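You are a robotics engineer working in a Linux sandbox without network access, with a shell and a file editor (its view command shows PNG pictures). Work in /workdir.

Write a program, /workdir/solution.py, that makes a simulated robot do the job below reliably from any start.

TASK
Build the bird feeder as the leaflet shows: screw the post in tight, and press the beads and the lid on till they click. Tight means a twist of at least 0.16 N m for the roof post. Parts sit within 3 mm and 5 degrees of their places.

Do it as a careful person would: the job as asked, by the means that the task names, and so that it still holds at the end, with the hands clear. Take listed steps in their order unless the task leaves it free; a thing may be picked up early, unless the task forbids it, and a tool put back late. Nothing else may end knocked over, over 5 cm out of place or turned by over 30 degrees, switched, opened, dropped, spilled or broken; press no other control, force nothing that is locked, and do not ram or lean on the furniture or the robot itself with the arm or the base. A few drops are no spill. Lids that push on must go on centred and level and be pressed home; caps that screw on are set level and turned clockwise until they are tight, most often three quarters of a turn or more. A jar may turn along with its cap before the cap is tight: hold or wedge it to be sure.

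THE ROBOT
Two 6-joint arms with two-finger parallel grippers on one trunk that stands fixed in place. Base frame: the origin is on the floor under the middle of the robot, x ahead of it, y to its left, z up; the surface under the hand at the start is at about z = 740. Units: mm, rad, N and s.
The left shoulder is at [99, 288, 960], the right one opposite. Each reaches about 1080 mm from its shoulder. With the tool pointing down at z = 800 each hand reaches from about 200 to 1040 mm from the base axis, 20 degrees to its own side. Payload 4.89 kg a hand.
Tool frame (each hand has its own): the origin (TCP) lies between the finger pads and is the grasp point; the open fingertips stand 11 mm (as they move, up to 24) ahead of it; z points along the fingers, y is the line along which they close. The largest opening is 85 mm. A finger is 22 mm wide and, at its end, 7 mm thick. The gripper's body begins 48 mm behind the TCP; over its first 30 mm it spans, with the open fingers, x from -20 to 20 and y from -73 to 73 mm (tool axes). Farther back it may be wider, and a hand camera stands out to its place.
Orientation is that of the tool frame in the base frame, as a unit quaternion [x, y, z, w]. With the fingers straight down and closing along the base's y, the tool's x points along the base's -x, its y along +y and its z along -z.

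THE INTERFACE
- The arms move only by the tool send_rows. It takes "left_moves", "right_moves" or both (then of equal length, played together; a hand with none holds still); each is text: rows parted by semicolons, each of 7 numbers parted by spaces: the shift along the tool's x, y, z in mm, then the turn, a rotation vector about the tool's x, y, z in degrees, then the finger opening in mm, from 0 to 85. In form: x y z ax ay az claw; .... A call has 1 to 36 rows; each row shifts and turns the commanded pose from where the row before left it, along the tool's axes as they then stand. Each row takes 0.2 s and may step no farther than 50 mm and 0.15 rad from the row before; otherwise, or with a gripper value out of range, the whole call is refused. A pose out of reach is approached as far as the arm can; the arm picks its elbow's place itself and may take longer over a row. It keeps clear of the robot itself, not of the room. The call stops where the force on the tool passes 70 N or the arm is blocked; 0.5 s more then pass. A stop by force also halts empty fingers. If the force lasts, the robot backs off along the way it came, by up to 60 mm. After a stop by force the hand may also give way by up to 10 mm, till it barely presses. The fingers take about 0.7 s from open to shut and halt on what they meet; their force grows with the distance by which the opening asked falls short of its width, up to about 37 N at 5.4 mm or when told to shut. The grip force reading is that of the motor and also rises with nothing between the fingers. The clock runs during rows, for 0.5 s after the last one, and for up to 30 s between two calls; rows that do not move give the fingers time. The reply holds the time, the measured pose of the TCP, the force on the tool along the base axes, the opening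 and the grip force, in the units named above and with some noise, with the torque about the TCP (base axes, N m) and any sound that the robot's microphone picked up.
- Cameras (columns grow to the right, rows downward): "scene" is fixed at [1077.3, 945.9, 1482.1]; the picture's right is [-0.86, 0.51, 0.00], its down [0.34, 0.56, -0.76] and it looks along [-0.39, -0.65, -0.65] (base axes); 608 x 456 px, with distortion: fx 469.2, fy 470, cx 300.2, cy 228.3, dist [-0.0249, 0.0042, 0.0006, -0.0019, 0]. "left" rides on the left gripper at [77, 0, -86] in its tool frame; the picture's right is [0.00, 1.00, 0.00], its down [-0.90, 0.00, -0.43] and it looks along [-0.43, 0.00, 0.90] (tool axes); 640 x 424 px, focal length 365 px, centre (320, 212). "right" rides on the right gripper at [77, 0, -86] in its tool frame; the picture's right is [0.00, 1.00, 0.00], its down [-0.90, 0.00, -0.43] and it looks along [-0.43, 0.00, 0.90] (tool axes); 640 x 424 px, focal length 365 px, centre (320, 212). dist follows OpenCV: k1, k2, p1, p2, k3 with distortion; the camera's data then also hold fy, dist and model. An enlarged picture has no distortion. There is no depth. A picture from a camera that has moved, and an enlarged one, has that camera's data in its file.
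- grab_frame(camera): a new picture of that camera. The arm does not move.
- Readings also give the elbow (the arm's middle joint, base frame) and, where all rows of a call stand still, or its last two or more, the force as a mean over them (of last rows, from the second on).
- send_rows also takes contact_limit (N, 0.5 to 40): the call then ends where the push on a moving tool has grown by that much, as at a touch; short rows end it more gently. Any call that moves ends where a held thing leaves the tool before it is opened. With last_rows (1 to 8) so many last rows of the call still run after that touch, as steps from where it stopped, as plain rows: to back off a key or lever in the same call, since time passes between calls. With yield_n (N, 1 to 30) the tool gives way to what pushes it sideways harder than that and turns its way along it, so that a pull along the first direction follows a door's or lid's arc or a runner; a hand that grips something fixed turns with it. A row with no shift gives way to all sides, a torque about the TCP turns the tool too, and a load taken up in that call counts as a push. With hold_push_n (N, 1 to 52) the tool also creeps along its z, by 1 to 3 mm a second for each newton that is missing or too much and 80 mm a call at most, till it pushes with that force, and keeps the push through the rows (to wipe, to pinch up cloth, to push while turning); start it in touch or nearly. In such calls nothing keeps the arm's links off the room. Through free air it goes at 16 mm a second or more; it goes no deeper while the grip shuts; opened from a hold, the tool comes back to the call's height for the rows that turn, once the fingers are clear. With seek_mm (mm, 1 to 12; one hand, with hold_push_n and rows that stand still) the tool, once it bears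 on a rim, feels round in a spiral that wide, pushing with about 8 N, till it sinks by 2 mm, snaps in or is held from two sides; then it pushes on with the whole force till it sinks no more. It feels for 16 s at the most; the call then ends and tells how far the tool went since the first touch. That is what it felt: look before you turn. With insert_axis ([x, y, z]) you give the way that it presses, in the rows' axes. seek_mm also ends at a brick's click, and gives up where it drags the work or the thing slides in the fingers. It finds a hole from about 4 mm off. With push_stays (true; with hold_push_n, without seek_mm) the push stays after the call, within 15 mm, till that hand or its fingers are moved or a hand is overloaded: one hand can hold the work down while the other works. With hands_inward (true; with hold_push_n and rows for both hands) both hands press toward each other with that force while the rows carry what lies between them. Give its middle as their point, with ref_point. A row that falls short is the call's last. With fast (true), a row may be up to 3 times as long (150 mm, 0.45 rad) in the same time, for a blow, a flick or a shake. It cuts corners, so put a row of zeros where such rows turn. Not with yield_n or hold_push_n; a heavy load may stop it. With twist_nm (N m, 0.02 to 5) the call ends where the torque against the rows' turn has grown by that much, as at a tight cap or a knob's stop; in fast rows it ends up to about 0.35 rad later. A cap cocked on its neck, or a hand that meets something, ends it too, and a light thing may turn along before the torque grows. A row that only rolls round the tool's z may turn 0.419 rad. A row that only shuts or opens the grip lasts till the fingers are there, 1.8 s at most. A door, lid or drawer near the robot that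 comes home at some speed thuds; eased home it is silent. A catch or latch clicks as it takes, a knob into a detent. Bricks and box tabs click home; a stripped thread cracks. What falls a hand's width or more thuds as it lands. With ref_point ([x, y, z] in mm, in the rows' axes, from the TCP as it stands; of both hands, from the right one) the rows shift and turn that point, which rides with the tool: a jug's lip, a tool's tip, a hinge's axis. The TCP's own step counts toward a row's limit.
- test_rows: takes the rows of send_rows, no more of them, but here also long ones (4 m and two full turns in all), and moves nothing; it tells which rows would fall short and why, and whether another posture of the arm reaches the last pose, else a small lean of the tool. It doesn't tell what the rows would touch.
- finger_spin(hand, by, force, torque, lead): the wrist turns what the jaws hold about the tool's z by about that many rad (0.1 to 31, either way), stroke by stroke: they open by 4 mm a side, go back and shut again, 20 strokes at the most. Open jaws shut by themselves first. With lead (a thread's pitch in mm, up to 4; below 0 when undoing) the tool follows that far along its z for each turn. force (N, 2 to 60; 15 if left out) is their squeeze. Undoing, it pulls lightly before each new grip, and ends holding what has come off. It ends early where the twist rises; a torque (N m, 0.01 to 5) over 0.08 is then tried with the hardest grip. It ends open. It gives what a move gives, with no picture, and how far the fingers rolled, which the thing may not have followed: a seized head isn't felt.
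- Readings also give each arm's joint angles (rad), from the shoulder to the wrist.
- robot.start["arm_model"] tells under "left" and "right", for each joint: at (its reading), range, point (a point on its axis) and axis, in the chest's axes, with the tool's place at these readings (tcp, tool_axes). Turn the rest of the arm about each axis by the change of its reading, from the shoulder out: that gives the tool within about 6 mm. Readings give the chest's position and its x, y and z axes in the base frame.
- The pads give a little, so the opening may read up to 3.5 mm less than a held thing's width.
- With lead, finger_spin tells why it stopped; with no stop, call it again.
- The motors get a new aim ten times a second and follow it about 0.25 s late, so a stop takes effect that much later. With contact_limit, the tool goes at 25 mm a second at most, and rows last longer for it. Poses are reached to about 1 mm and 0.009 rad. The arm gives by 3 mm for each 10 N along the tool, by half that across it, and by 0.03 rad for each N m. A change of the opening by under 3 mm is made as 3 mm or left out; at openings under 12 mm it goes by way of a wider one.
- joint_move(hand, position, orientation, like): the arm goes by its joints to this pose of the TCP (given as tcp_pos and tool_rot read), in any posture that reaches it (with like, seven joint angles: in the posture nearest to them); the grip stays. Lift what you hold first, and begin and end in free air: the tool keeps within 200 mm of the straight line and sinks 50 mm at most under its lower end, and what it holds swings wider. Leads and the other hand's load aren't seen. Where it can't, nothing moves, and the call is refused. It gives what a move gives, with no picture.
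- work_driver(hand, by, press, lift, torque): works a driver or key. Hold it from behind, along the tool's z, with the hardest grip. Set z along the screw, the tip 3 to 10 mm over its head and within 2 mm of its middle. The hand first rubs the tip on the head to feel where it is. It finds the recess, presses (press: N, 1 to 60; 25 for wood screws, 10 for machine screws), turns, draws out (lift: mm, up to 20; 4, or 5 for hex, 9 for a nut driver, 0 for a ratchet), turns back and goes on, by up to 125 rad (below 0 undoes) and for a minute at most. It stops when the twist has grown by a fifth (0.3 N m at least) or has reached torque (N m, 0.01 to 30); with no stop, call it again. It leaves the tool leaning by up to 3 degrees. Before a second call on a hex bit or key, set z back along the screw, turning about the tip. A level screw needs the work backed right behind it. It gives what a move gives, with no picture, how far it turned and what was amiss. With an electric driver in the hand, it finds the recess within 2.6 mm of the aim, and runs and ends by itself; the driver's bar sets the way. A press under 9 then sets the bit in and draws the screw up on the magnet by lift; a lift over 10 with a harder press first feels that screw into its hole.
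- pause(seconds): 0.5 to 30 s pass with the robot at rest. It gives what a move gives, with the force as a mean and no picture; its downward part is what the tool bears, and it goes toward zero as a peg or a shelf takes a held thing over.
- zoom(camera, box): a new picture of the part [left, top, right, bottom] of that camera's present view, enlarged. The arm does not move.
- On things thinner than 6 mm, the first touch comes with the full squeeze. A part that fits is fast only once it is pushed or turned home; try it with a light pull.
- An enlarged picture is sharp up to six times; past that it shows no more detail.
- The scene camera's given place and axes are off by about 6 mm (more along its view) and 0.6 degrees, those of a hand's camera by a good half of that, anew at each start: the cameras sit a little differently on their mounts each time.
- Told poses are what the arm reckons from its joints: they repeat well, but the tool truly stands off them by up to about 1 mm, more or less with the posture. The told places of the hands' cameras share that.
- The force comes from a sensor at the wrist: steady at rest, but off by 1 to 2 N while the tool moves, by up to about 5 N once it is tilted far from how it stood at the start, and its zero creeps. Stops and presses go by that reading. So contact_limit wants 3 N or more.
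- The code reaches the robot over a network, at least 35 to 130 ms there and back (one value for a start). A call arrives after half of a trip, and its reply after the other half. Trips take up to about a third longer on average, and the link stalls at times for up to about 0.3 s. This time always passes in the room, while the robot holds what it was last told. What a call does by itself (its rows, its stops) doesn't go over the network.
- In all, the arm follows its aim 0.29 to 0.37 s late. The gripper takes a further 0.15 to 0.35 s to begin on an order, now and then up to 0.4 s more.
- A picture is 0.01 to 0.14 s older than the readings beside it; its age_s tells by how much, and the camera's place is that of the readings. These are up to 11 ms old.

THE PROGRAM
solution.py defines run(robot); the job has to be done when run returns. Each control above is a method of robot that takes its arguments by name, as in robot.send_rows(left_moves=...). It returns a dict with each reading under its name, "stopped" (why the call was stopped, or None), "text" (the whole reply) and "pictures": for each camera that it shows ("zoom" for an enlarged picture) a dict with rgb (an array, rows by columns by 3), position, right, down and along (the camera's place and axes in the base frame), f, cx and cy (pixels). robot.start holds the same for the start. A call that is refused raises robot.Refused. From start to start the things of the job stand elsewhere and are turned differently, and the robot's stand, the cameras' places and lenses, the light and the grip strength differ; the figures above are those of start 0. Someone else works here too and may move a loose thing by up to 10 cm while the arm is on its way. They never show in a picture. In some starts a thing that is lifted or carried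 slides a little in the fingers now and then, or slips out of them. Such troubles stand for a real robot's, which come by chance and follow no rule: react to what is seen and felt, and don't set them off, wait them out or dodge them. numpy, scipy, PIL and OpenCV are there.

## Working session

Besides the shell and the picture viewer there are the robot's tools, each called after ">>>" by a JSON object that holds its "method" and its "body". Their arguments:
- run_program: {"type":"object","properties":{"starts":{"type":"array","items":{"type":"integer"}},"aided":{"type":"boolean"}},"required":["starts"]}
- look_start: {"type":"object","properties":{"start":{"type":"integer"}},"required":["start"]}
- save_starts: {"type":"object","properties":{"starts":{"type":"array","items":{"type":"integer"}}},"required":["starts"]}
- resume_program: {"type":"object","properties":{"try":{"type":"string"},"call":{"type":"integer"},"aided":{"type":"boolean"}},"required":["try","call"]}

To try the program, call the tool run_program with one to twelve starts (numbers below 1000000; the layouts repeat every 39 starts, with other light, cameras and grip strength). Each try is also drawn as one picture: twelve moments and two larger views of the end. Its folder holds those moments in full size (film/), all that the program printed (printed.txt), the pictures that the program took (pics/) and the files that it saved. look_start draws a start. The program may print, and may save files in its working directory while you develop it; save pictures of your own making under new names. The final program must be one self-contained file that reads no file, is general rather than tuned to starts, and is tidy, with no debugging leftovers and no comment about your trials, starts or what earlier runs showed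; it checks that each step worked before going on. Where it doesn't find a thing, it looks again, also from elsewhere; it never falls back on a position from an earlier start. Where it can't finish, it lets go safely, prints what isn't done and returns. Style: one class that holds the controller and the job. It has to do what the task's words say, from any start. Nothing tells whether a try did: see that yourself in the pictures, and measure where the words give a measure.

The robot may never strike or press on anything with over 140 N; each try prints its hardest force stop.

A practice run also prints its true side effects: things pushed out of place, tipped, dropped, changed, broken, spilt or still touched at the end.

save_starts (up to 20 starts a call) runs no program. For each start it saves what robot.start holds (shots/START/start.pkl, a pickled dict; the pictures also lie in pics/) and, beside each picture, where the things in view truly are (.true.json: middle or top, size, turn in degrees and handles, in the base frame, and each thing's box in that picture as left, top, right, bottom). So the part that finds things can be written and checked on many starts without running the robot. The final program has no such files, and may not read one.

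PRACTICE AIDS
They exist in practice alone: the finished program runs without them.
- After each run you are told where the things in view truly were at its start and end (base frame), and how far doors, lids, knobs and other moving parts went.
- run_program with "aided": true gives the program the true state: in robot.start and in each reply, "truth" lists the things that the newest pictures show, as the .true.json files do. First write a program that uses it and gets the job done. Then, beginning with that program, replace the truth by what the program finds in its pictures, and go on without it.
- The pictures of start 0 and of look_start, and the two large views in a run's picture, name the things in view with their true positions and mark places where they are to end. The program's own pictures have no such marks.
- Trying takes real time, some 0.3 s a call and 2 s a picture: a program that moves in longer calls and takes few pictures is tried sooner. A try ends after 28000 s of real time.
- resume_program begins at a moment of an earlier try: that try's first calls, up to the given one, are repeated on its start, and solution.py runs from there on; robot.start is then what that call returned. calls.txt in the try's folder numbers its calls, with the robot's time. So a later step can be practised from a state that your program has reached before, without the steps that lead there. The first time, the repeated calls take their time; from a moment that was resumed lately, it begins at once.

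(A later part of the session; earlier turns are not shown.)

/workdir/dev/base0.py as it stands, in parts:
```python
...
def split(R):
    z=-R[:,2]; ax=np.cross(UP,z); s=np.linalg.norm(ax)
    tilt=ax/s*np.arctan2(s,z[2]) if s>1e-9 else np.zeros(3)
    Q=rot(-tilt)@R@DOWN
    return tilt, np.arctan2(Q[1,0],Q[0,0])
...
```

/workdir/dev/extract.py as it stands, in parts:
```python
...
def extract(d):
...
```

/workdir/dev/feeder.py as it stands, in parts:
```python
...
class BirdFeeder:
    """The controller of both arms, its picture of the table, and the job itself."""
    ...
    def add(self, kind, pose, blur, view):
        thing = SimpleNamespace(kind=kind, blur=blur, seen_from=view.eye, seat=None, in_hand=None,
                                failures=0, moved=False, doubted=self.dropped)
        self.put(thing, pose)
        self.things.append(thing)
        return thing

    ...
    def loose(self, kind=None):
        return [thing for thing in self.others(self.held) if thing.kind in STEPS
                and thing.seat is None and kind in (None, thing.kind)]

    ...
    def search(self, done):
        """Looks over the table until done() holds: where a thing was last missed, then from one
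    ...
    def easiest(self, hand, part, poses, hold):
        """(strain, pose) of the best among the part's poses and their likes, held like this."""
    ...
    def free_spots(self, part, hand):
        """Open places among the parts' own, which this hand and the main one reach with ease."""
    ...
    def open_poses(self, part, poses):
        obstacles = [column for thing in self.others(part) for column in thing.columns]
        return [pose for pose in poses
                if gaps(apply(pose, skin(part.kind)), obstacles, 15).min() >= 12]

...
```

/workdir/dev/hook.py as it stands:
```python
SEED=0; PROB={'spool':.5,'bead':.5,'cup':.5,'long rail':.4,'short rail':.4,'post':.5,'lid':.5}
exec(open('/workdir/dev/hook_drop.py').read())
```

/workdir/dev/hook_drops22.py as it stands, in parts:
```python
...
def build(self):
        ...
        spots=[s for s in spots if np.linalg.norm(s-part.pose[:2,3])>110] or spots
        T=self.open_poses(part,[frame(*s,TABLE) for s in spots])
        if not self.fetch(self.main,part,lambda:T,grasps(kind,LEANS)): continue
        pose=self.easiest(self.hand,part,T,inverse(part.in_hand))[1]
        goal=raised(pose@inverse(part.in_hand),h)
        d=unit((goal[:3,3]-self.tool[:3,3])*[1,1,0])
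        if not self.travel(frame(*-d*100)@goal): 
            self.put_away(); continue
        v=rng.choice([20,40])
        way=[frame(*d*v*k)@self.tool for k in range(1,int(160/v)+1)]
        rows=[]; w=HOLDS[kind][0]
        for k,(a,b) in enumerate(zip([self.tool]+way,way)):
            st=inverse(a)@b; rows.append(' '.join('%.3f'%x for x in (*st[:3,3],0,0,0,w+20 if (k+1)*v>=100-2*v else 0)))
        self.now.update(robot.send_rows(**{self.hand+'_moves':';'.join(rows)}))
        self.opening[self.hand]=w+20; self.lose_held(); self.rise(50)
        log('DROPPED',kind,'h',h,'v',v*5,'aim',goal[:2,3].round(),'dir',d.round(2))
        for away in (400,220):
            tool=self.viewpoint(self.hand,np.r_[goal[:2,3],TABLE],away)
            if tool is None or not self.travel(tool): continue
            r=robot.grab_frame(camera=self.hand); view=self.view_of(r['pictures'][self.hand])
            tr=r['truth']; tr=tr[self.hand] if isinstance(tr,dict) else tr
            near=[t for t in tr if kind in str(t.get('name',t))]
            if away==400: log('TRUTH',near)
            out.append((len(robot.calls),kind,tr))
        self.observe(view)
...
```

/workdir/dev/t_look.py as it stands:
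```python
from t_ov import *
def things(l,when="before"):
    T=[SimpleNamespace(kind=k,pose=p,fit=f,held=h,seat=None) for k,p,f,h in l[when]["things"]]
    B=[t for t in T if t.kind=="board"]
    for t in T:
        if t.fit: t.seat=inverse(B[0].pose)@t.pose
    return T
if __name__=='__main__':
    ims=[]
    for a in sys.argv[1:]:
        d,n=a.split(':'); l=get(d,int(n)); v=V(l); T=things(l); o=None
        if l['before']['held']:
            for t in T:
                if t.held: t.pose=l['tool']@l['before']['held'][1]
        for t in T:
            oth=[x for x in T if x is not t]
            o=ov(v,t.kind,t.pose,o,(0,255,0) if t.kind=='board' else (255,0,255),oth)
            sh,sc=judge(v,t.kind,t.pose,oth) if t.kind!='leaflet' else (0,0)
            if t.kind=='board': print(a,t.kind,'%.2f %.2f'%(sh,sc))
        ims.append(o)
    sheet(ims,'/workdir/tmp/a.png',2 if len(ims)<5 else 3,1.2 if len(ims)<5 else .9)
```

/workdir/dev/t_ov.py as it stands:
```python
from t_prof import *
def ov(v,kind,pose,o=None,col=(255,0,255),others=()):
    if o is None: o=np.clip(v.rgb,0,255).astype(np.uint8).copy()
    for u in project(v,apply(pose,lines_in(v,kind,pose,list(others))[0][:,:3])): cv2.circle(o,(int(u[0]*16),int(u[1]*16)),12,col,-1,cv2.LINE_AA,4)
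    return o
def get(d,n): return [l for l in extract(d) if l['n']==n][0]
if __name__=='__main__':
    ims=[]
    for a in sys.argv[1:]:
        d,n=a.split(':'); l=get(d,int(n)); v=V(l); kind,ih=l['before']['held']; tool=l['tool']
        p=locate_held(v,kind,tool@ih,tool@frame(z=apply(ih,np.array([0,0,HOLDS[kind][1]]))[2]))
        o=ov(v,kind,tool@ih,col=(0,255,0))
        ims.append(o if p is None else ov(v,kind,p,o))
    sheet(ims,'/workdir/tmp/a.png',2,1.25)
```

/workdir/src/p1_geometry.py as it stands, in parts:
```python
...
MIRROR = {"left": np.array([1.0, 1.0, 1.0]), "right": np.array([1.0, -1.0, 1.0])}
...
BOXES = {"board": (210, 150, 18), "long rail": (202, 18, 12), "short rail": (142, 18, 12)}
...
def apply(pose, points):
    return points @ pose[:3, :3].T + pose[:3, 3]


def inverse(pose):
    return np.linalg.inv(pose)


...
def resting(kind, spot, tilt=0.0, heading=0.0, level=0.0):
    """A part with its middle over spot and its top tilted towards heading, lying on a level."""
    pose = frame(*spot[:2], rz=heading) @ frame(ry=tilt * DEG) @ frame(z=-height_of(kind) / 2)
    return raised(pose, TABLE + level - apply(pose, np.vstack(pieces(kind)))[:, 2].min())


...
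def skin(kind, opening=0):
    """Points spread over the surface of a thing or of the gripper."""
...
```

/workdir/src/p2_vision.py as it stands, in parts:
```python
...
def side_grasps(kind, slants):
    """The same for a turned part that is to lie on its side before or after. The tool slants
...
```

View /workdir/tmp/a.png

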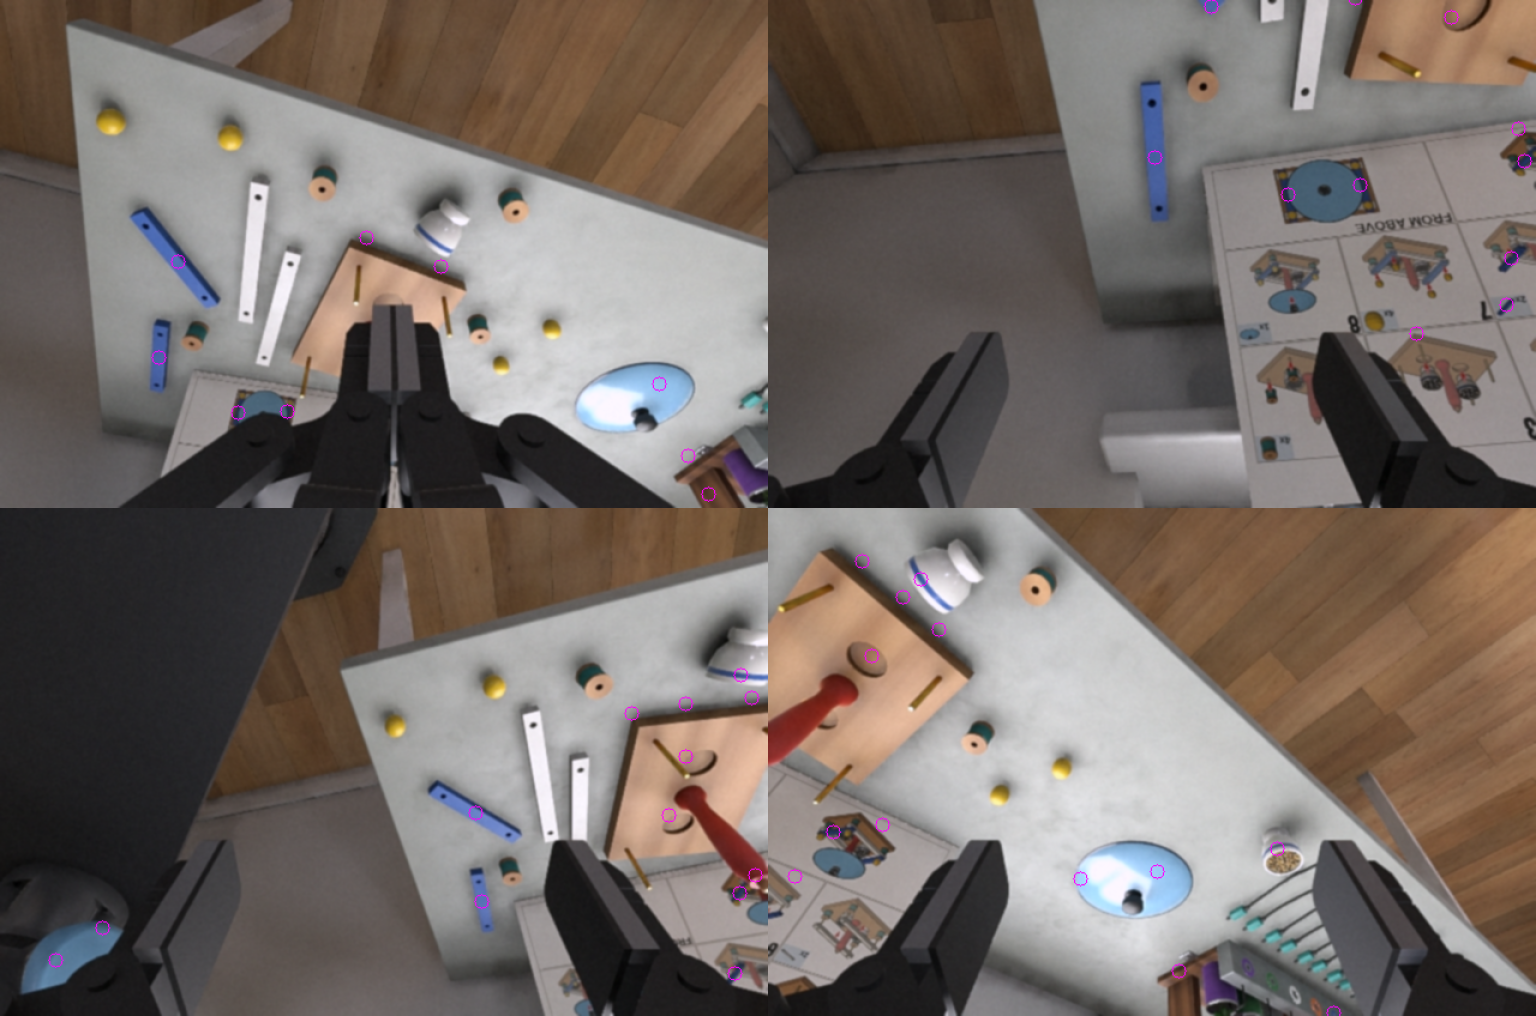

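```bash
cd /workdir; grep -E "FORCED|TRUTH \[\(|<examine True|>rearrange|<rearrange|>mount_part" runs/023_start15/log.txt | sed -E 's/ \([0-9.]+s\)$//' | cut -c1-130 | tail -n +20 | head -50; echo; grep -hE "DROPPED" -A6 runs/022_*/log.txt | grep -E "DROPPED|TRUTH" | python3 -c "
import sys,re,numpy as np
L=sys.stdin.read().split('\n')
for i,l in enumerate(L):
    m=re.search(r'DROPPED (\w+) h (\d+) v (\d+) aim \[\s*(\S+)\s+(\S+?)\s*\]',l)
    if m and 'TRUTH' in L[i+1]:
        T=eval(L[i+1].split('TRUTH')[1]); a=np.array([float(m[4]),float(m[5])])
        if T:
            t=min(T,key=lambda t:np.linalg.norm(np.array(t['centre'][:2])-a)); print(m[1],m[2],m[3],int(np.linalg.norm(np.array(t['centre'][:2])-a)),t['tilt'])
" | sort -k3,3n -k2,2n | column -c 160
```

```text
 TRUTH [('seed cup', [480.0, 76.0, 763.0], 0, 174.0)]
 >mount_part cup<478.4 75.9 740.0 y0.0 t0.0>
 >mount_part cup<954.3 598.0 740.0 y0.0 t0.0>
 >mount_part spool<634.3 165.5 740.0 y0.0 t0.0>
    FORCED left the tool spool at [549. 249. 859.]
 <examine True spool<530.0 221.9 740.0 y0.0 t0.0>
 TRUTH [('thread spool', [531.0, 222.0, 754.0], 0, -97.0)]
 >mount_part spool<530.0 221.9 740.0 y0.0 t0.0>
 <examine True spool<466.5 176.0 740.0 y0.0 t0.0>
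 TRUTH [('thread spool', [468.0, 177.0, 754.0], 0, -97.0)]
 >mount_part spool<466.5 176.0 740.0 y0.0 t0.0>
 >mount_part spool<527.0 -2.0 740.0 y0.0 t0.0>
    FORCED left the tool spool at [567.  -4. 904.]
 <examine True spool<528.5 -3.8 740.0 y0.0 t0.0>
 TRUTH [('thread spool', [530.0, -3.0, 754.0], 0, 136.0), ('thread spool', [547.0, -76.0, 754.0], 0, -51.0)]
 >mount_part spool<528.5 -3.8 740.0 y0.0 t0.0>
 >mount_part spool<545.0 -76.3 740.0 y0.0 t0.0>
 >mount_part spool<390.8 52.7 740.0 y0.0 t0.0>
    FORCED left the tool spool at [680. 345. 901.]
   TRUTH [('thread spool', [686.0, 258.0, 772.0], 0, -44.0)]
   TRUTH [('thread spool', [826.0, 162.0, 772.0], 0, 63.0)]
   TRUTH [('thread spool', [826.0, 162.0, 772.0], 0, 63.0)]
   TRUTH [('thread spool', [826.0, 162.0, 772.0], 0, 63.0)]
   TRUTH [('thread spool', [686.0, 258.0, 772.0], 0, -44.0)]
   TRUTH [('thread spool', [826.0, 162.0, 772.0], 0, 63.0)]
   <examine True None
   TRUTH [('thread spool', [826.0, 162.0, 772.0], 0, 63.0)]
 >mount_part spool<738.5 225.9 810.8 y-124.7 t93.2>
  >rearrange spool<738.5 225.9 810.8 y-124.7 t93.2>
  <rearrange False 
   TRUTH [('thread spool', [826.0, 162.0, 772.0], 0, 63.0)]
   TRUTH [('thread spool', [826.0, 162.0, 772.0], 0, 63.0)]
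   TRUTH [('thread spool', [686.0, 258.0, 772.0], 0, -44.0)]
   TRUTH [('thread spool', [826.0, 162.0, 772.0], 0, 63.0)]
   TRUTH [('thread spool', [826.0, 162.0, 772.0], 0, 63.0)]
   TRUTH [('thread spool', [826.0, 162.0, 772.0], 0, 63.0)]
   TRUTH [('thread spool', [826.0, 162.0, 772.0], 0, 63.0)]
   TRUTH [('thread spool', [686.0, 258.0, 772.0], 0, -44.0)]
   TRUTH [('thread spool', [826.0, 162.0, 772.0], 0, 63.0)]
   TRUTH [('thread spool', [826.0, 162.0, 772.0], 0, 63.0)]
   TRUTH [('thread spool', [686.0, 258.0, 772.0], 0, -44.0)]
   TRUTH [('thread spool', [686.0, 258.0, 772.0], 0, -44.0)]
   TRUTH [('thread spool', [686.0, 258.0, 772.0], 0, -44.0)]
   TRUTH [('thread spool', [686.0, 258.0, 772.0], 0, -44.0)]
   TRUTH [('thread spool', [686.0, 258.0, 772.0], 0, -44.0)]
bash: column: command not found
```

```bash
cd /workdir; grep -hE "DROPPED|TRUTH" runs/022_*/log.txt | python3 -c "
import sys,re,numpy as np
L=sys.stdin.read().split('\n'); R={}
for i,l in enumerate(L):
    m=re.search(r'DROPPED (\w+) h (\d+) v (\d+) aim \[\s*(\S+)\s+(\S+?)\s*\]',l)
    if m and 'TRUTH' in L[i+1]:
        T=eval(L[i+1].split('TRUTH')[1]); a=np.array([float(m[4]),float(m[5])])
        if T:
            t=min(T,key=lambda t:np.linalg.norm(np.array(t['centre'][:2])-a)); R.setdefault((int(m[3]),int(m[2])),[]).append('%s %d/%d'%(m[1][0],np.linalg.norm(np.array(t['centre'][:2])-a),t['tilt']))
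for k in sorted(R): print(k,'  '.join(R[k]))
"; for r in 017_start14 018_start0 018_start1 018_start8 019_start2 022_start2; do echo $r; awk '/>mount_part/{m=$0} /left the tool/{print m; print substr($0,1,80); getline; getline; print}' runs/$r/log.txt | cut -c1-100; done
```

```text
(100, 20) b 53/0  s 14/0  s 39/0
(100, 55) s 19/0  b 46/0  b 7/0  b 77/180  b 37/0
(100, 92) s 41/0  s 93/180  b 35/0  c 43/0  c 70/78  s 77/0  c 5/78  b 36/0  c 43/78
(200, 20) b 52/0  b 24/180  s 28/0  b 76/96  s 43/0  s 73/0  s 3/0
(200, 30) c 79/0  c 83/0
(200, 55) s 49/0  s 66/0
(200, 92) s 50/0  b 79/0  b 36/0  s 42/0  b 46/96  b 131/90  c 117/78  b 54/0
017_start14
 >mount_part cup<696.1 79.4 740.0 y0.0 t0.0>
   #160 r t427 n4  p[691.1, 77.0, 847.7] F[-0.6, 0.0, 1.6] T-0.04 o35.2 stopped 
   #161 r t428 n1  p[691.0, 77.1, 847.8] F[-0.4, 0.0, 1.2] T-0.04 o58.4 
018_start0
 >mount_part long rail<466.8 33.4 740.0 y-41.9 t0.0>
   #217 l t563 n4  p[502.0, 2.8, 823.2] F[-0.4, -0.4, -0.4] T-0.05 o0.0 stopped 
    >forget long rail<467.7 33.5 794.9 y-41.8 t0.1>
 >mount_part bead<598.1 336.7 740.0 y0.0 t0.0>
    #382 l t900 n21  p[529.7, 136.4, 858.2] F[-0.2, -0.5, 0.1] T-0.03 o0.0 stopp
     >forget bead<529.5 136.8 832.3 y-71.7 t0.1>
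018_start1
 >mount_part long rail<775.0 324.3 740.0 y-0.1 t0.0>
   #403 l t844 n4  p[821.6, 324.1, 824.0] F[0.0, -0.3, -0.7] T-0.02 o0.0 stopped
    >forget long rail<775.4 324.3 795.9 y-0.1 t0.3>
 >mount_part long rail<771.5 324.2 740.0 y0.1 t0.0>
    #485 l t995 n17  p[798.7, 76.4, 931.4] F[0.2, -0.2, 0.2] T-0.01 o0.0 heard: 
     >forget long rail<767.3 42.7 903.0 y47.1 t0.2>
 >mount_part long rail<765.1 32.2 740.0 y-130.5 t0.0>
    #493 l t1015 n7  p[794.8, 67.5, 885.7] F[-0.2, -0.3, -0.2] T-0.01 o0.0 stopp
     >forget long rail<765.2 33.0 857.4 y49.4 t0.1>
018_start8
 >mount_part short rail<536.6 -71.2 740.0 y-219.9 t0.0>
    #216 l t555 n18  p[551.8, -31.3, 975.5] F[-1.1, 0.1, 0.0] T0.03 o0.0 heard: 
     >forget short rail<568.0 -45.4 947.2 y-41.0 t0.1>
 >mount_part bead<593.8 192.3 740.0 y0.0 t0.0>
   #274 l t673 n16  p[432.6, 53.5, 1062.0] F[-1.3, 0.3, 0.5] T0.02 o0.0 heard: t
    >forget bead<433.6 53.6 1034.1 y-29.8 t0.1>
 >mount_part bead<473.0 34.7 740.0 y-30.0 t0.0>
     #527 l t1151 n16  p[558.9, 200.5, 1082.6] F[-0.6, -0.4, 0.0] T0.06 o0.0 hea
      >forget bead<564.2 198.6 1055.8 y-23.6 t10.1>
019_start2
 >mount_part lid<979.1 370.3 740.0 y0.0 t0.0>
    #173 l t895 n21  p[886.9, 373.6, 927.2] F[0.4, 0.1, -1.1] T-0.01 o0.0 stoppe
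     >forget lid<889.3 373.4 877.3 y-0.2 t0.2>
022_start2

#107 l t251 n10  p[404.8, 102.6, 860.6] F[-0.8, -0.3, -0.4] T0.01 o0.0 stopped i
 >forget bead<404.3 102.8 833.2 y-17.5 t0.1>
```

```bash
cd /workdir; sed -e 's/h=rng.choice(\[20,55,92,92\]) if kind!=.cup. else rng.choice(\[30,92\])/h=rng.choice([25,92])/' -e 's/v=rng.choice(\[20,40\])/v=10/' -e 's/for away in (400,220)/for away in (400,)/' -e 's/int(160\/v)/int(140\/v)/' dev/hook_drops22.py > dev/hook.py; diff dev/hook.py dev/hook_drops22.py | grep '^<'
```

```text
<         h=rng.choice([25,92])
<         v=10
<         way=[frame(*d*v*k)@self.tool for k in range(1,int(140/v)+1)]
<         for away in (400,):
```

>>> {"method": "run_program", "body": {"starts": [2,7,12,15], "aided": true}}

```text
start 2: the program ran to its end; ended at 336 s after 128 calls; force stops 0; side effects: bf cup0 broken; picture: runs/024_start2/film.png
truly, at the start (base frame, mm): feeder board middle [657.0, 93.0, 780.0], turned -52.0 degrees; seed cup middle [723.0, 384.0, 763.0], turned 130.0 degrees; seed cup middle [889.0, 561.0, 763.0], turned 123.0 degrees; thread spool middle [718.0, 215.0, 754.0], turned 52.0 degrees; thread spool middle [563.0, 308.0, 754.0], turned -107.0 degrees; thread spool middle [453.0, 147.0, 754.0], turned 29.0 degrees; thread spool middle [565.0, -118.0, 754.0], turned -138.0 degrees; long rail middle [582.0, -4.0, 746.0], turned -46.0 degrees; long rail middle [500.0, 21.0, 746.0], turned 138.0 degrees; short rail middle [465.0, -60.0, 746.0], turned -6.0 degrees; short rail middle [581.0, -200.0, 746.0], turned -46.0 degrees; roof post middle [667.0, 258.0, 807.0], turned -111.0 degrees; wooden bead middle [802.0, 218.0, 751.0], turned 168.0 degrees; wooden bead middle [764.0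, 298.0, 751.0], turned 54.0 degrees; wooden bead middle [373.0, 91.0, 751.0], turned -139.0 degrees; wooden bead middle [310.0, 2.0, 751.0], turned 110.0 degrees
truly, at the end (base frame, mm): feeder board middle [657.0, 93.0, 780.0], turned -52.0 degrees; seed cup middle [6938.0, 5640.0, -59987.0], turned 6.0 degrees; seed cup middle [734.0, 346.0, 763.0], turned 104.0 degrees; thread spool middle [854.0, 444.0, 754.0], turned 91.0 degrees; thread spool middle [784.0, 465.0, 754.0], turned -91.0 degrees; thread spool middle [453.0, 147.0, 754.0], turned 10.0 degrees; thread spool middle [563.0, 249.0, 754.0], turned -157.0 degrees; long rail middle [582.0, -4.0, 746.0], turned -46.0 degrees; long rail middle [500.0, 21.0, 746.0], turned 138.0 degrees; short rail middle [465.0, -60.0, 746.0], turned -6.0 degrees; short rail middle [581.0, -200.0, 746.0], turned -46.0 degrees; roof post middle [667.0, 258.0, 807.0], turned -111.0 degrees; wooden bead middle [497.0, 190.0, 751.0], turned 167.0 degrees; wooden bead middle [815.0, 489.0, 751.0], turned 98.0 degrees; wooden bead middle [597.0, -108.0, 751.0], turned -117.0 degrees; wooden bead middle [808.0, 317.0, 751.0], turned 170.0 degrees

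start 7: the program ran to its end; ended at 299 s after 115 calls; force stops 0; side effects: none; picture: runs/024_start7/film.png
truly, at the start (base frame, mm): feeder board middle [666.0, 148.0, 780.0], turned -26.0 degrees; seed cup middle [689.0, 385.0, 763.0], turned -154.0 degrees; seed cup middle [895.0, 518.0, 763.0], turned 88.0 degrees; thread spool middle [515.0, 84.0, 754.0], turned -118.0 degrees; thread spool middle [313.0, -1.0, 754.0], turned -106.0 degrees; thread spool middle [452.0, 12.0, 754.0], turned -38.0 degrees; thread spool middle [428.0, 79.0, 754.0], turned 72.0 degrees; long rail middle [651.0, -39.0, 746.0], turned -52.0 degrees; long rail middle [614.0, -86.0, 746.0], turned -47.0 degrees; short rail middle [522.0, -118.0, 746.0], turned 135.0 degrees; short rail middle [400.0, -77.0, 746.0], turned -63.0 degrees; roof post middle [581.0, 310.0, 807.0], turned -164.0 degrees; wooden bead middle [759.0, 344.0, 751.0], turned 109.0 degrees; wooden bead middle [470.0, 198.0, 751.0], turned 84.0 degrees; wooden bead middle [402.0, 129.0, 751.0], turned 53.0 degrees; wooden bead middle [475.0, 125.0, 751.0], turned 48.0 degrees
truly, at the end (base frame, mm): feeder board middle [666.0, 148.0, 780.0], turned -26.0 degrees; seed cup middle [662.0, 442.0, 761.0], turned 123.0 degrees; seed cup middle [481.0, 175.0, 763.0], turned 60.0 degrees; thread spool middle [710.0, 270.0, 754.0], turned -117.0 degrees; thread spool middle [442.0, 17.0, 754.0], turned -92.0 degrees; thread spool middle [545.0, -44.0, 754.0], turned -50.0 degrees; thread spool middle [738.0, 423.0, 752.0], turned 92.0 degrees; long rail middle [651.0, -39.0, 746.0], turned -52.0 degrees; long rail middle [614.0, -86.0, 746.0], turned -47.0 degrees; short rail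 middle [522.0, -118.0, 746.0], turned 135.0 degrees; short rail middle [400.0, -77.0, 746.0], turned -63.0 degrees; roof post middle [581.0, 310.0, 807.0], turned -164.0 degrees; wooden bead middle [395.0, 79.0, 751.0], turned 96.0 degrees; wooden bead middle [491.0, 21.0, 751.0], turned 65.0 degrees; wooden bead middle [712.0, 390.0, 751.0], turned 83.0 degrees; pot lid middle [896.0, 292.0, 764.0], turned -138.0 degrees

start 12: the program ran to its end; ended at 296 s after 115 calls; force stops 0; side effects: bf cup0 on the floor; bf bead1 on the floor; bf cup1 broken; picture: runs/024_start12/film.png
truly, at the start (base frame, mm): feeder board middle [682.0, 145.0, 780.0], turned -135.0 degrees; seed cup middle [738.0, 318.0, 763.0], turned 60.0 degrees; seed cup middle [681.0, 429.0, 763.0], turned -10.0 degrees; thread spool middle [610.0, -92.0, 754.0], turned 39.0 degrees; thread spool middle [588.0, 268.0, 754.0], turned -77.0 degrees; thread spool middle [383.0, 136.0, 754.0], turned -178.0 degrees; thread spool middle [517.0, 101.0, 754.0], turned -49.0 degrees; long rail middle [724.0, -1.0, 746.0], turned 58.0 degrees; long rail middle [519.0, 32.0, 746.0], turned -45.0 degrees; short rail middle [534.0, -94.0, 746.0], turned -50.0 degrees; short rail middle [482.0, -173.0, 746.0], turned -45.0 degrees; roof post middle [872.0, 133.0, 754.0], turned -57.0 degrees; wooden bead middle [631.0, 307.0, 751.0], turned -124.0 degrees; wooden bead middle [767.0, 498.0, 751.0], turned -112.0 degrees; wooden bead middle [558.0, 182.0, 751.0], turned -134.0 degrees; wooden bead middle [457.0, -30.0, 751.0], turned -149.0 degrees
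truly, at the end (base frame, mm): feeder board middle [682.0, 145.0, 780.0], turned -135.0 degrees; seed cup middle [599.0, 570.0, 21.0], turned 11.0 degrees; seed cup middle [7658.0, 4956.0, -60006.0], turned -93.0 degrees; thread spool middle [556.0, 247.0, 754.0], turned 67.0 degrees; thread spool middle [521.0, 171.0, 754.0], turned -80.0 degrees; thread spool middle [587.0, 238.0, 754.0], turned 179.0 degrees; thread spool middle [447.0, 42.0, 754.0], turned -95.0 degrees; long rail middle [724.0, -1.0, 746.0], turned 58.0 degrees; long rail middle [519.0, 32.0, 746.0], turned -45.0 degrees; short rail middle [534.0, -94.0, 746.0], turned -50.0 degrees; short rail middle [482.0, -173.0, 746.0], turned -45.0 degrees; roof post middle [872.0, 133.0, 754.0], turned -57.0 degrees; wooden bead middle [787.0, 422.0, 751.0], turned 83.0 degrees; wooden bead middle [740.0, 429.0, 751.0], turned 170.0 degrees; wooden bead middle [651.0, 239.0, 751.0], turned 150.0 degrees; pot lid middle [893.0, 382.0, 764.0], turned 30.0 degrees

start 15: the program ran to its end; ended at 327 s after 127 calls; force stops 0; side effects: none; picture: runs/024_start15/film.png
truly, at the start (base frame, mm): feeder board middle [788.0, 256.0, 780.0], turned -34.0 degrees; seed cup middle [885.0, 511.0, 763.0], turned 119.0 degrees; seed cup middle [956.0, 599.0, 763.0], turned 132.0 degrees; thread spool middle [638.0, 166.0, 754.0], turned -104.0 degrees; thread spool middle [529.0, -2.0, 754.0], turned -180.0 degrees; thread spool middle [547.0, -76.0, 754.0], turned -51.0 degrees; thread spool middle [392.0, 53.0, 754.0], turned 154.0 degrees; long rail middle [631.0, 78.0, 746.0], turned -46.0 degrees; long rail middle [704.0, -49.0, 746.0], turned -45.0 degrees; short rail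 middle [563.0, 84.0, 746.0], turned 130.0 degrees; short rail middle [634.0, -56.0, 746.0], turned -51.0 degrees; roof post middle [739.0, 434.0, 807.0], turned 130.0 degrees; wooden bead middle [824.0, 426.0, 751.0], turned 131.0 degrees; wooden bead middle [683.0, 140.0, 751.0], turned -72.0 degrees; wooden bead middle [436.0, 25.0, 751.0], turned -172.0 degrees; wooden bead middle [423.0, 122.0, 751.0], turned -13.0 degrees
truly, at the end (base frame, mm): feeder board middle [709.0, 240.0, 780.0], turned -37.0 degrees; seed cup middle [827.0, 398.0, 763.0], turned 99.0 degrees; seed cup middle [829.0, 160.0, 763.0], turned 103.0 degrees; thread spool middle [841.0, 281.0, 754.0], turned -180.0 degrees; thread spool middle [744.0, 80.0, 754.0], turned -128.0 degrees; thread spool middle [767.0, 70.0, 754.0], turned -33.0 degrees; thread spool middle [504.0, -18.0, 754.0], turned 162.0 degrees; long rail middle [631.0, 78.0, 746.0], turned -46.0 degrees; long rail middle [704.0, -49.0, 746.0], turned -45.0 degrees; short rail middle [563.0, 84.0, 746.0], turned 130.0 degrees; short rail middle [634.0, -56.0, 746.0], turned -51.0 degrees; roof post middle [739.0, 434.0, 807.0], turned 130.0 degrees; wooden bead middle [426.0, 54.0, 751.0], turned 7.0 degrees; wooden bead middle [538.0, 80.0, 751.0], turned 35.0 degrees; wooden bead middle [492.0, 149.0, 751.0], turned 170.0 degrees; wooden bead middle [520.0, 180.0, 751.0], turned -3.0 degrees
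```

```bash
cd /workdir; cat > dev/dropstat.py <<'E'
import sys,re,numpy as np,glob
R={}
for f in sorted(sum((glob.glob(f'/workdir/runs/{a}*/log.txt') for a in sys.argv[1:]),[])):
  L=[l for l in open(f) if 'DROPPED' in l or 'TRUTH' in l]+['']
  for i,l in enumerate(L):
    m=re.search(r'DROPPED (\w+) h (\d+) v (\d+) aim \[\s*(\S+)\s+(\S+?)\s*\]',l)
    if m and 'TRUTH' in L[i+1]:
        T=eval(L[i+1].split('TRUTH')[1]); a=np.array([float(m[4]),float(m[5])])
        if T:
            t=min(T,key=lambda t:np.linalg.norm(np.array(t['centre'][:2])-a)); s='%s %d/%d'%(m[1][0],np.linalg.norm(np.array(t['centre'][:2])-a),t['tilt'])
        else: s=m[1][0]+' gone@%s,%s'%(m[4],m[5])
        R.setdefault((int(m[3]),int(m[2])),[]).append(s)
for k in sorted(R): print(k,'  '.join(sorted(R[k])))
E
python3 dev/dropstat.py 024; grep -hE "DROPPED cup|thud" runs/024_start{2,12}/log.txt | cut -c1-150
```

```text
(50, 25) b 16/0  b 19/0  b 19/0  b 23/0  b 28/0  b 42/96  b 46/132  b 51/132  c 18/0  c 28/0  s 12/0  s 16/0  s 20/0  s 21/0  s 23/0  s 23/0  s 24/0  s 24/0  s 51/90
(50, 92) b 13/90  b 16/0  b 17/0  b 21/0  b 5/0  b 60/0  b 60/180  b 65/90  c 167/78  c 22/0  c 25/0  c 383/0  s 17/0  s 18/0  s 19/0  s 22/0  s 25/0  s 26/0
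#38 l t109 n14  p[834.2, 490.3, 860.5] F[0.0, -0.1, -0.4] T0.0 o46.0 heard: thud
#48 l t136 n14  p[560.5, 308.4, 858.7] F[-0.3, -0.5, -0.3] T0.0 o46.0 heard: thud
#75 l t201 n14  p[441.7, 185.3, 860.7] F[0.4, 0.3, -0.5] T0.0 o42.0 heard: thud
#105 l t281 n14  p[630.6, -139.4, 858.9] F[-0.4, 0.1, -0.8] T-0.01 o42.0 heard: thud
DROPPED cup h 92 v 50 aim [601. 308.] dir [-0.85 -0.53  0.  ]
#125 l t331 n14  p[698.2, 295.5, 881.3] F[0.0, 0.0, -0.6] T0.01 o68.0 heard: thud
DROPPED cup h 92 v 50 aim [721. 328.] dir [-0.58 -0.81  0.  ]
#72 l t190 n14  p[542.8, 283.2, 857.9] F[0.4, 0.0, 0.0] T-0.01 o41.5 heard: thud, thud
#82 l t214 n14  p[774.5, 502.4, 859.2] F[-0.2, 0.0, 0.2] T0.0 o42.5 heard: thud
#112 l t292 n14  p[675.7, 467.3, 881.5] F[0.4, -0.3, 0.3] T0.0 o68.8 heard: crash, thud
DROPPED cup h 92 v 50 aim [691. 430.] dir [-0.38  0.93  0.  ]
```

```bash
cd /workdir/dev; cat > at.py <<'E'
"""job_at(run, n): the controller as it stood after look n of that run, with the present code"""
from t_look import *
def job_at(d,n,when='after'):
    start,calls=pickle.load(open(f'/workdir/runs/{d}/calls.pkl','rb'))
    L=extract(d); l=[l for l in L if l['n']<=n][-1]
    j=BirdFeeder(SimpleNamespace(start=start))
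    for _,_,r in calls[:n]:
        if 'left_tcp_pos' in r: j.now.update(r)
    def load(st):
        j.things=[]
        for k,p,f,h in st['things']:
            t=j.add(k,p,0.5,SimpleNamespace(eye=np.zeros(3)))
            if k=='board': j.board=t
            if k=='leaflet': j.leaflet=t
            t.f=f
            if h: j.held=t; t.in_hand=st['held'][1]
        for t in j.things:
            if t.f: t.seat=inverse(j.board.pose)@t.pose
    first=[x for x in L if x['by']=='calibrate'][0]
    load(first['before']); j.held=None
    j.worktop=np.vstack([apply(t.pose,skin(t.kind))[:,:2] for t in j.things if t.kind in BOXES or t.kind in('cup','spool','bead')])
    load(l[when]); j.hand=l['hand']; j.main=first['hand']; j.calibrated={j.main}; j.mount[j.hand]=l['mount']
    return j
E
grep -nE "#|rearr|fetch" ../runs/023_start11/log.txt | sed -n '/FORCED/,$p' | head -0; grep -A14 -m1 "<examine True post" ../runs/023_start11/log.txt | cut -c1-120; grep -B3 -m2 "<examine True post" ../runs/023_start11/log.txt | cut -c1-60
cat > t_x.py <<'E'
from at import *
import re
log=open('/workdir/runs/023_start11/log.txt').read()
for n in [int(re.findall(r'#(\d+)',log[:m.start()])[-1]) for m in re.finditer('<examine True',log)][:3]:
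  j=job_at('023_start11',n); p=j.loose('post')[0]; print(n,harness.fmt(p))
  for hand in MIRROR:
    T=j.open_poses(p,[resting('post',s) for s in j.free_spots(p,hand)])
    print(hand,len(T),[(round(j.easiest(hand,p,[p.pose],h)[0],1),round(j.easiest(hand,p,T,h)[0],1)) for c,h in side_grasps('post',(45,40,50,35,55,25))])
E
python3 t_x.py 2>&1 | sed 's/np.float64//g'
```

```text
 <examine True post<741.0 381.6 755.8 y-63.5 t92.2> (5.4s)
 TRUTH [('roof post', [771.0, 322.0, 753.0], 93, -151.0)]
 >mount_part post<741.0 381.6 755.8 y-63.5 t92.2>
 <mount_part None  (0.0s)
 >make_way post<741.0 381.6 755.8 y-63.5 t92.2>
  >rearrange post<741.0 381.6 755.8 y-63.5 t92.2>
   >fetch left post<741.0 381.6 755.8 y-63.5 t92.2> f [12]
    >plan left post<741.0 381.6 755.8 y-63.5 t92.2> [8] [12]
    <plan None  (0.0s)
   <fetch None  (0.0s)
   >fetch right post<741.0 381.6 755.8 y-63.5 t92.2> f [12]
    >plan right post<741.0 381.6 755.8 y-63.5 t92.2> [8] [12]
    <plan None  (0.0s)
   <fetch None  (0.0s)
   >fetch left post<741.0 381.6 755.8 y-63.5 t92.2> f [8]
  #37 zoom
  #38 l t100 n18  p[768.4, 307.4, 847.0] F[-0.4, -0.3, -0.4]
  #39 zoom
 <examine True post<741.0 381.6 755.8 y-63.5 t92.2> (5.4s)
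--
  #54 zoom
  #55 l t146 n18  p[462.1, 188.0, 846.6] F[0.3, -0.1, -0.8] 
  #56 zoom
 <examine True post<447.3 139.0 756.8 y71.7 t92.8> (5.1s)
39 post<741.0 381.6 755.8 y-63.5 t92.2>
left 8 [(inf, (0.0)), (inf, (0.0)), (inf, (0.0)), (inf, (0.0)), (inf, (0.0)), (inf, (0.0)), (inf, (0.0)), (inf, (0.0)), (inf, (0.0)), (inf, (0.0)), (inf, (0.0)), (inf, (0.0))]
right 8 [(inf, (0.0)), (inf, (0.0)), (inf, (0.0)), (inf, (0.0)), (inf, (0.0)), (inf, (0.0)), (inf, (0.0)), (inf, (0.0)), (inf, (0.0)), (inf, (0.0)), (inf, (0.0)), (inf, (0.0))]
56 post<447.3 139.0 756.8 y71.7 t92.8>
left 8 [(inf, (0.0)), (inf, (0.0)), (inf, (0.0)), (inf, (0.0)), (inf, (0.0)), (inf, (0.0)), (inf, (0.0)), (inf, (0.0)), (inf, (0.0)), (inf, (0.0)), (inf, (0.0)), (inf, (0.0))]
right 8 [(inf, (0.0)), (inf, (0.0)), (inf, (0.0)), (inf, (0.0)), (inf, (0.0)), (inf, (0.0)), (inf, (0.0)), (inf, (0.0)), (inf, (0.0)), (inf, (0.0)), (inf, (0.0)), (inf, (0.0))]
76 post<444.6 118.7 756.6 y69.9 t92.8>
left 8 [(inf, (0.0)), (inf, (0.0)), (inf, (0.0)), (inf, (0.0)), (inf, (0.0)), (inf, (0.0)), (inf, (0.0)), (inf, (0.0)), (inf, (0.0)), (inf, (0.0)), (inf, (0.0)), (inf, (0.0))]
right 8 [(inf, (0.0)), (inf, (0.0)), (inf, (0.0)), (inf, (0.0)), (inf, (0.0)), (inf, (0.0)), (inf, (0.0)), (inf, (0.0)), (inf, (0.0)), (inf, (0.0)), (inf, (0.0)), (inf, (0.0))]
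```

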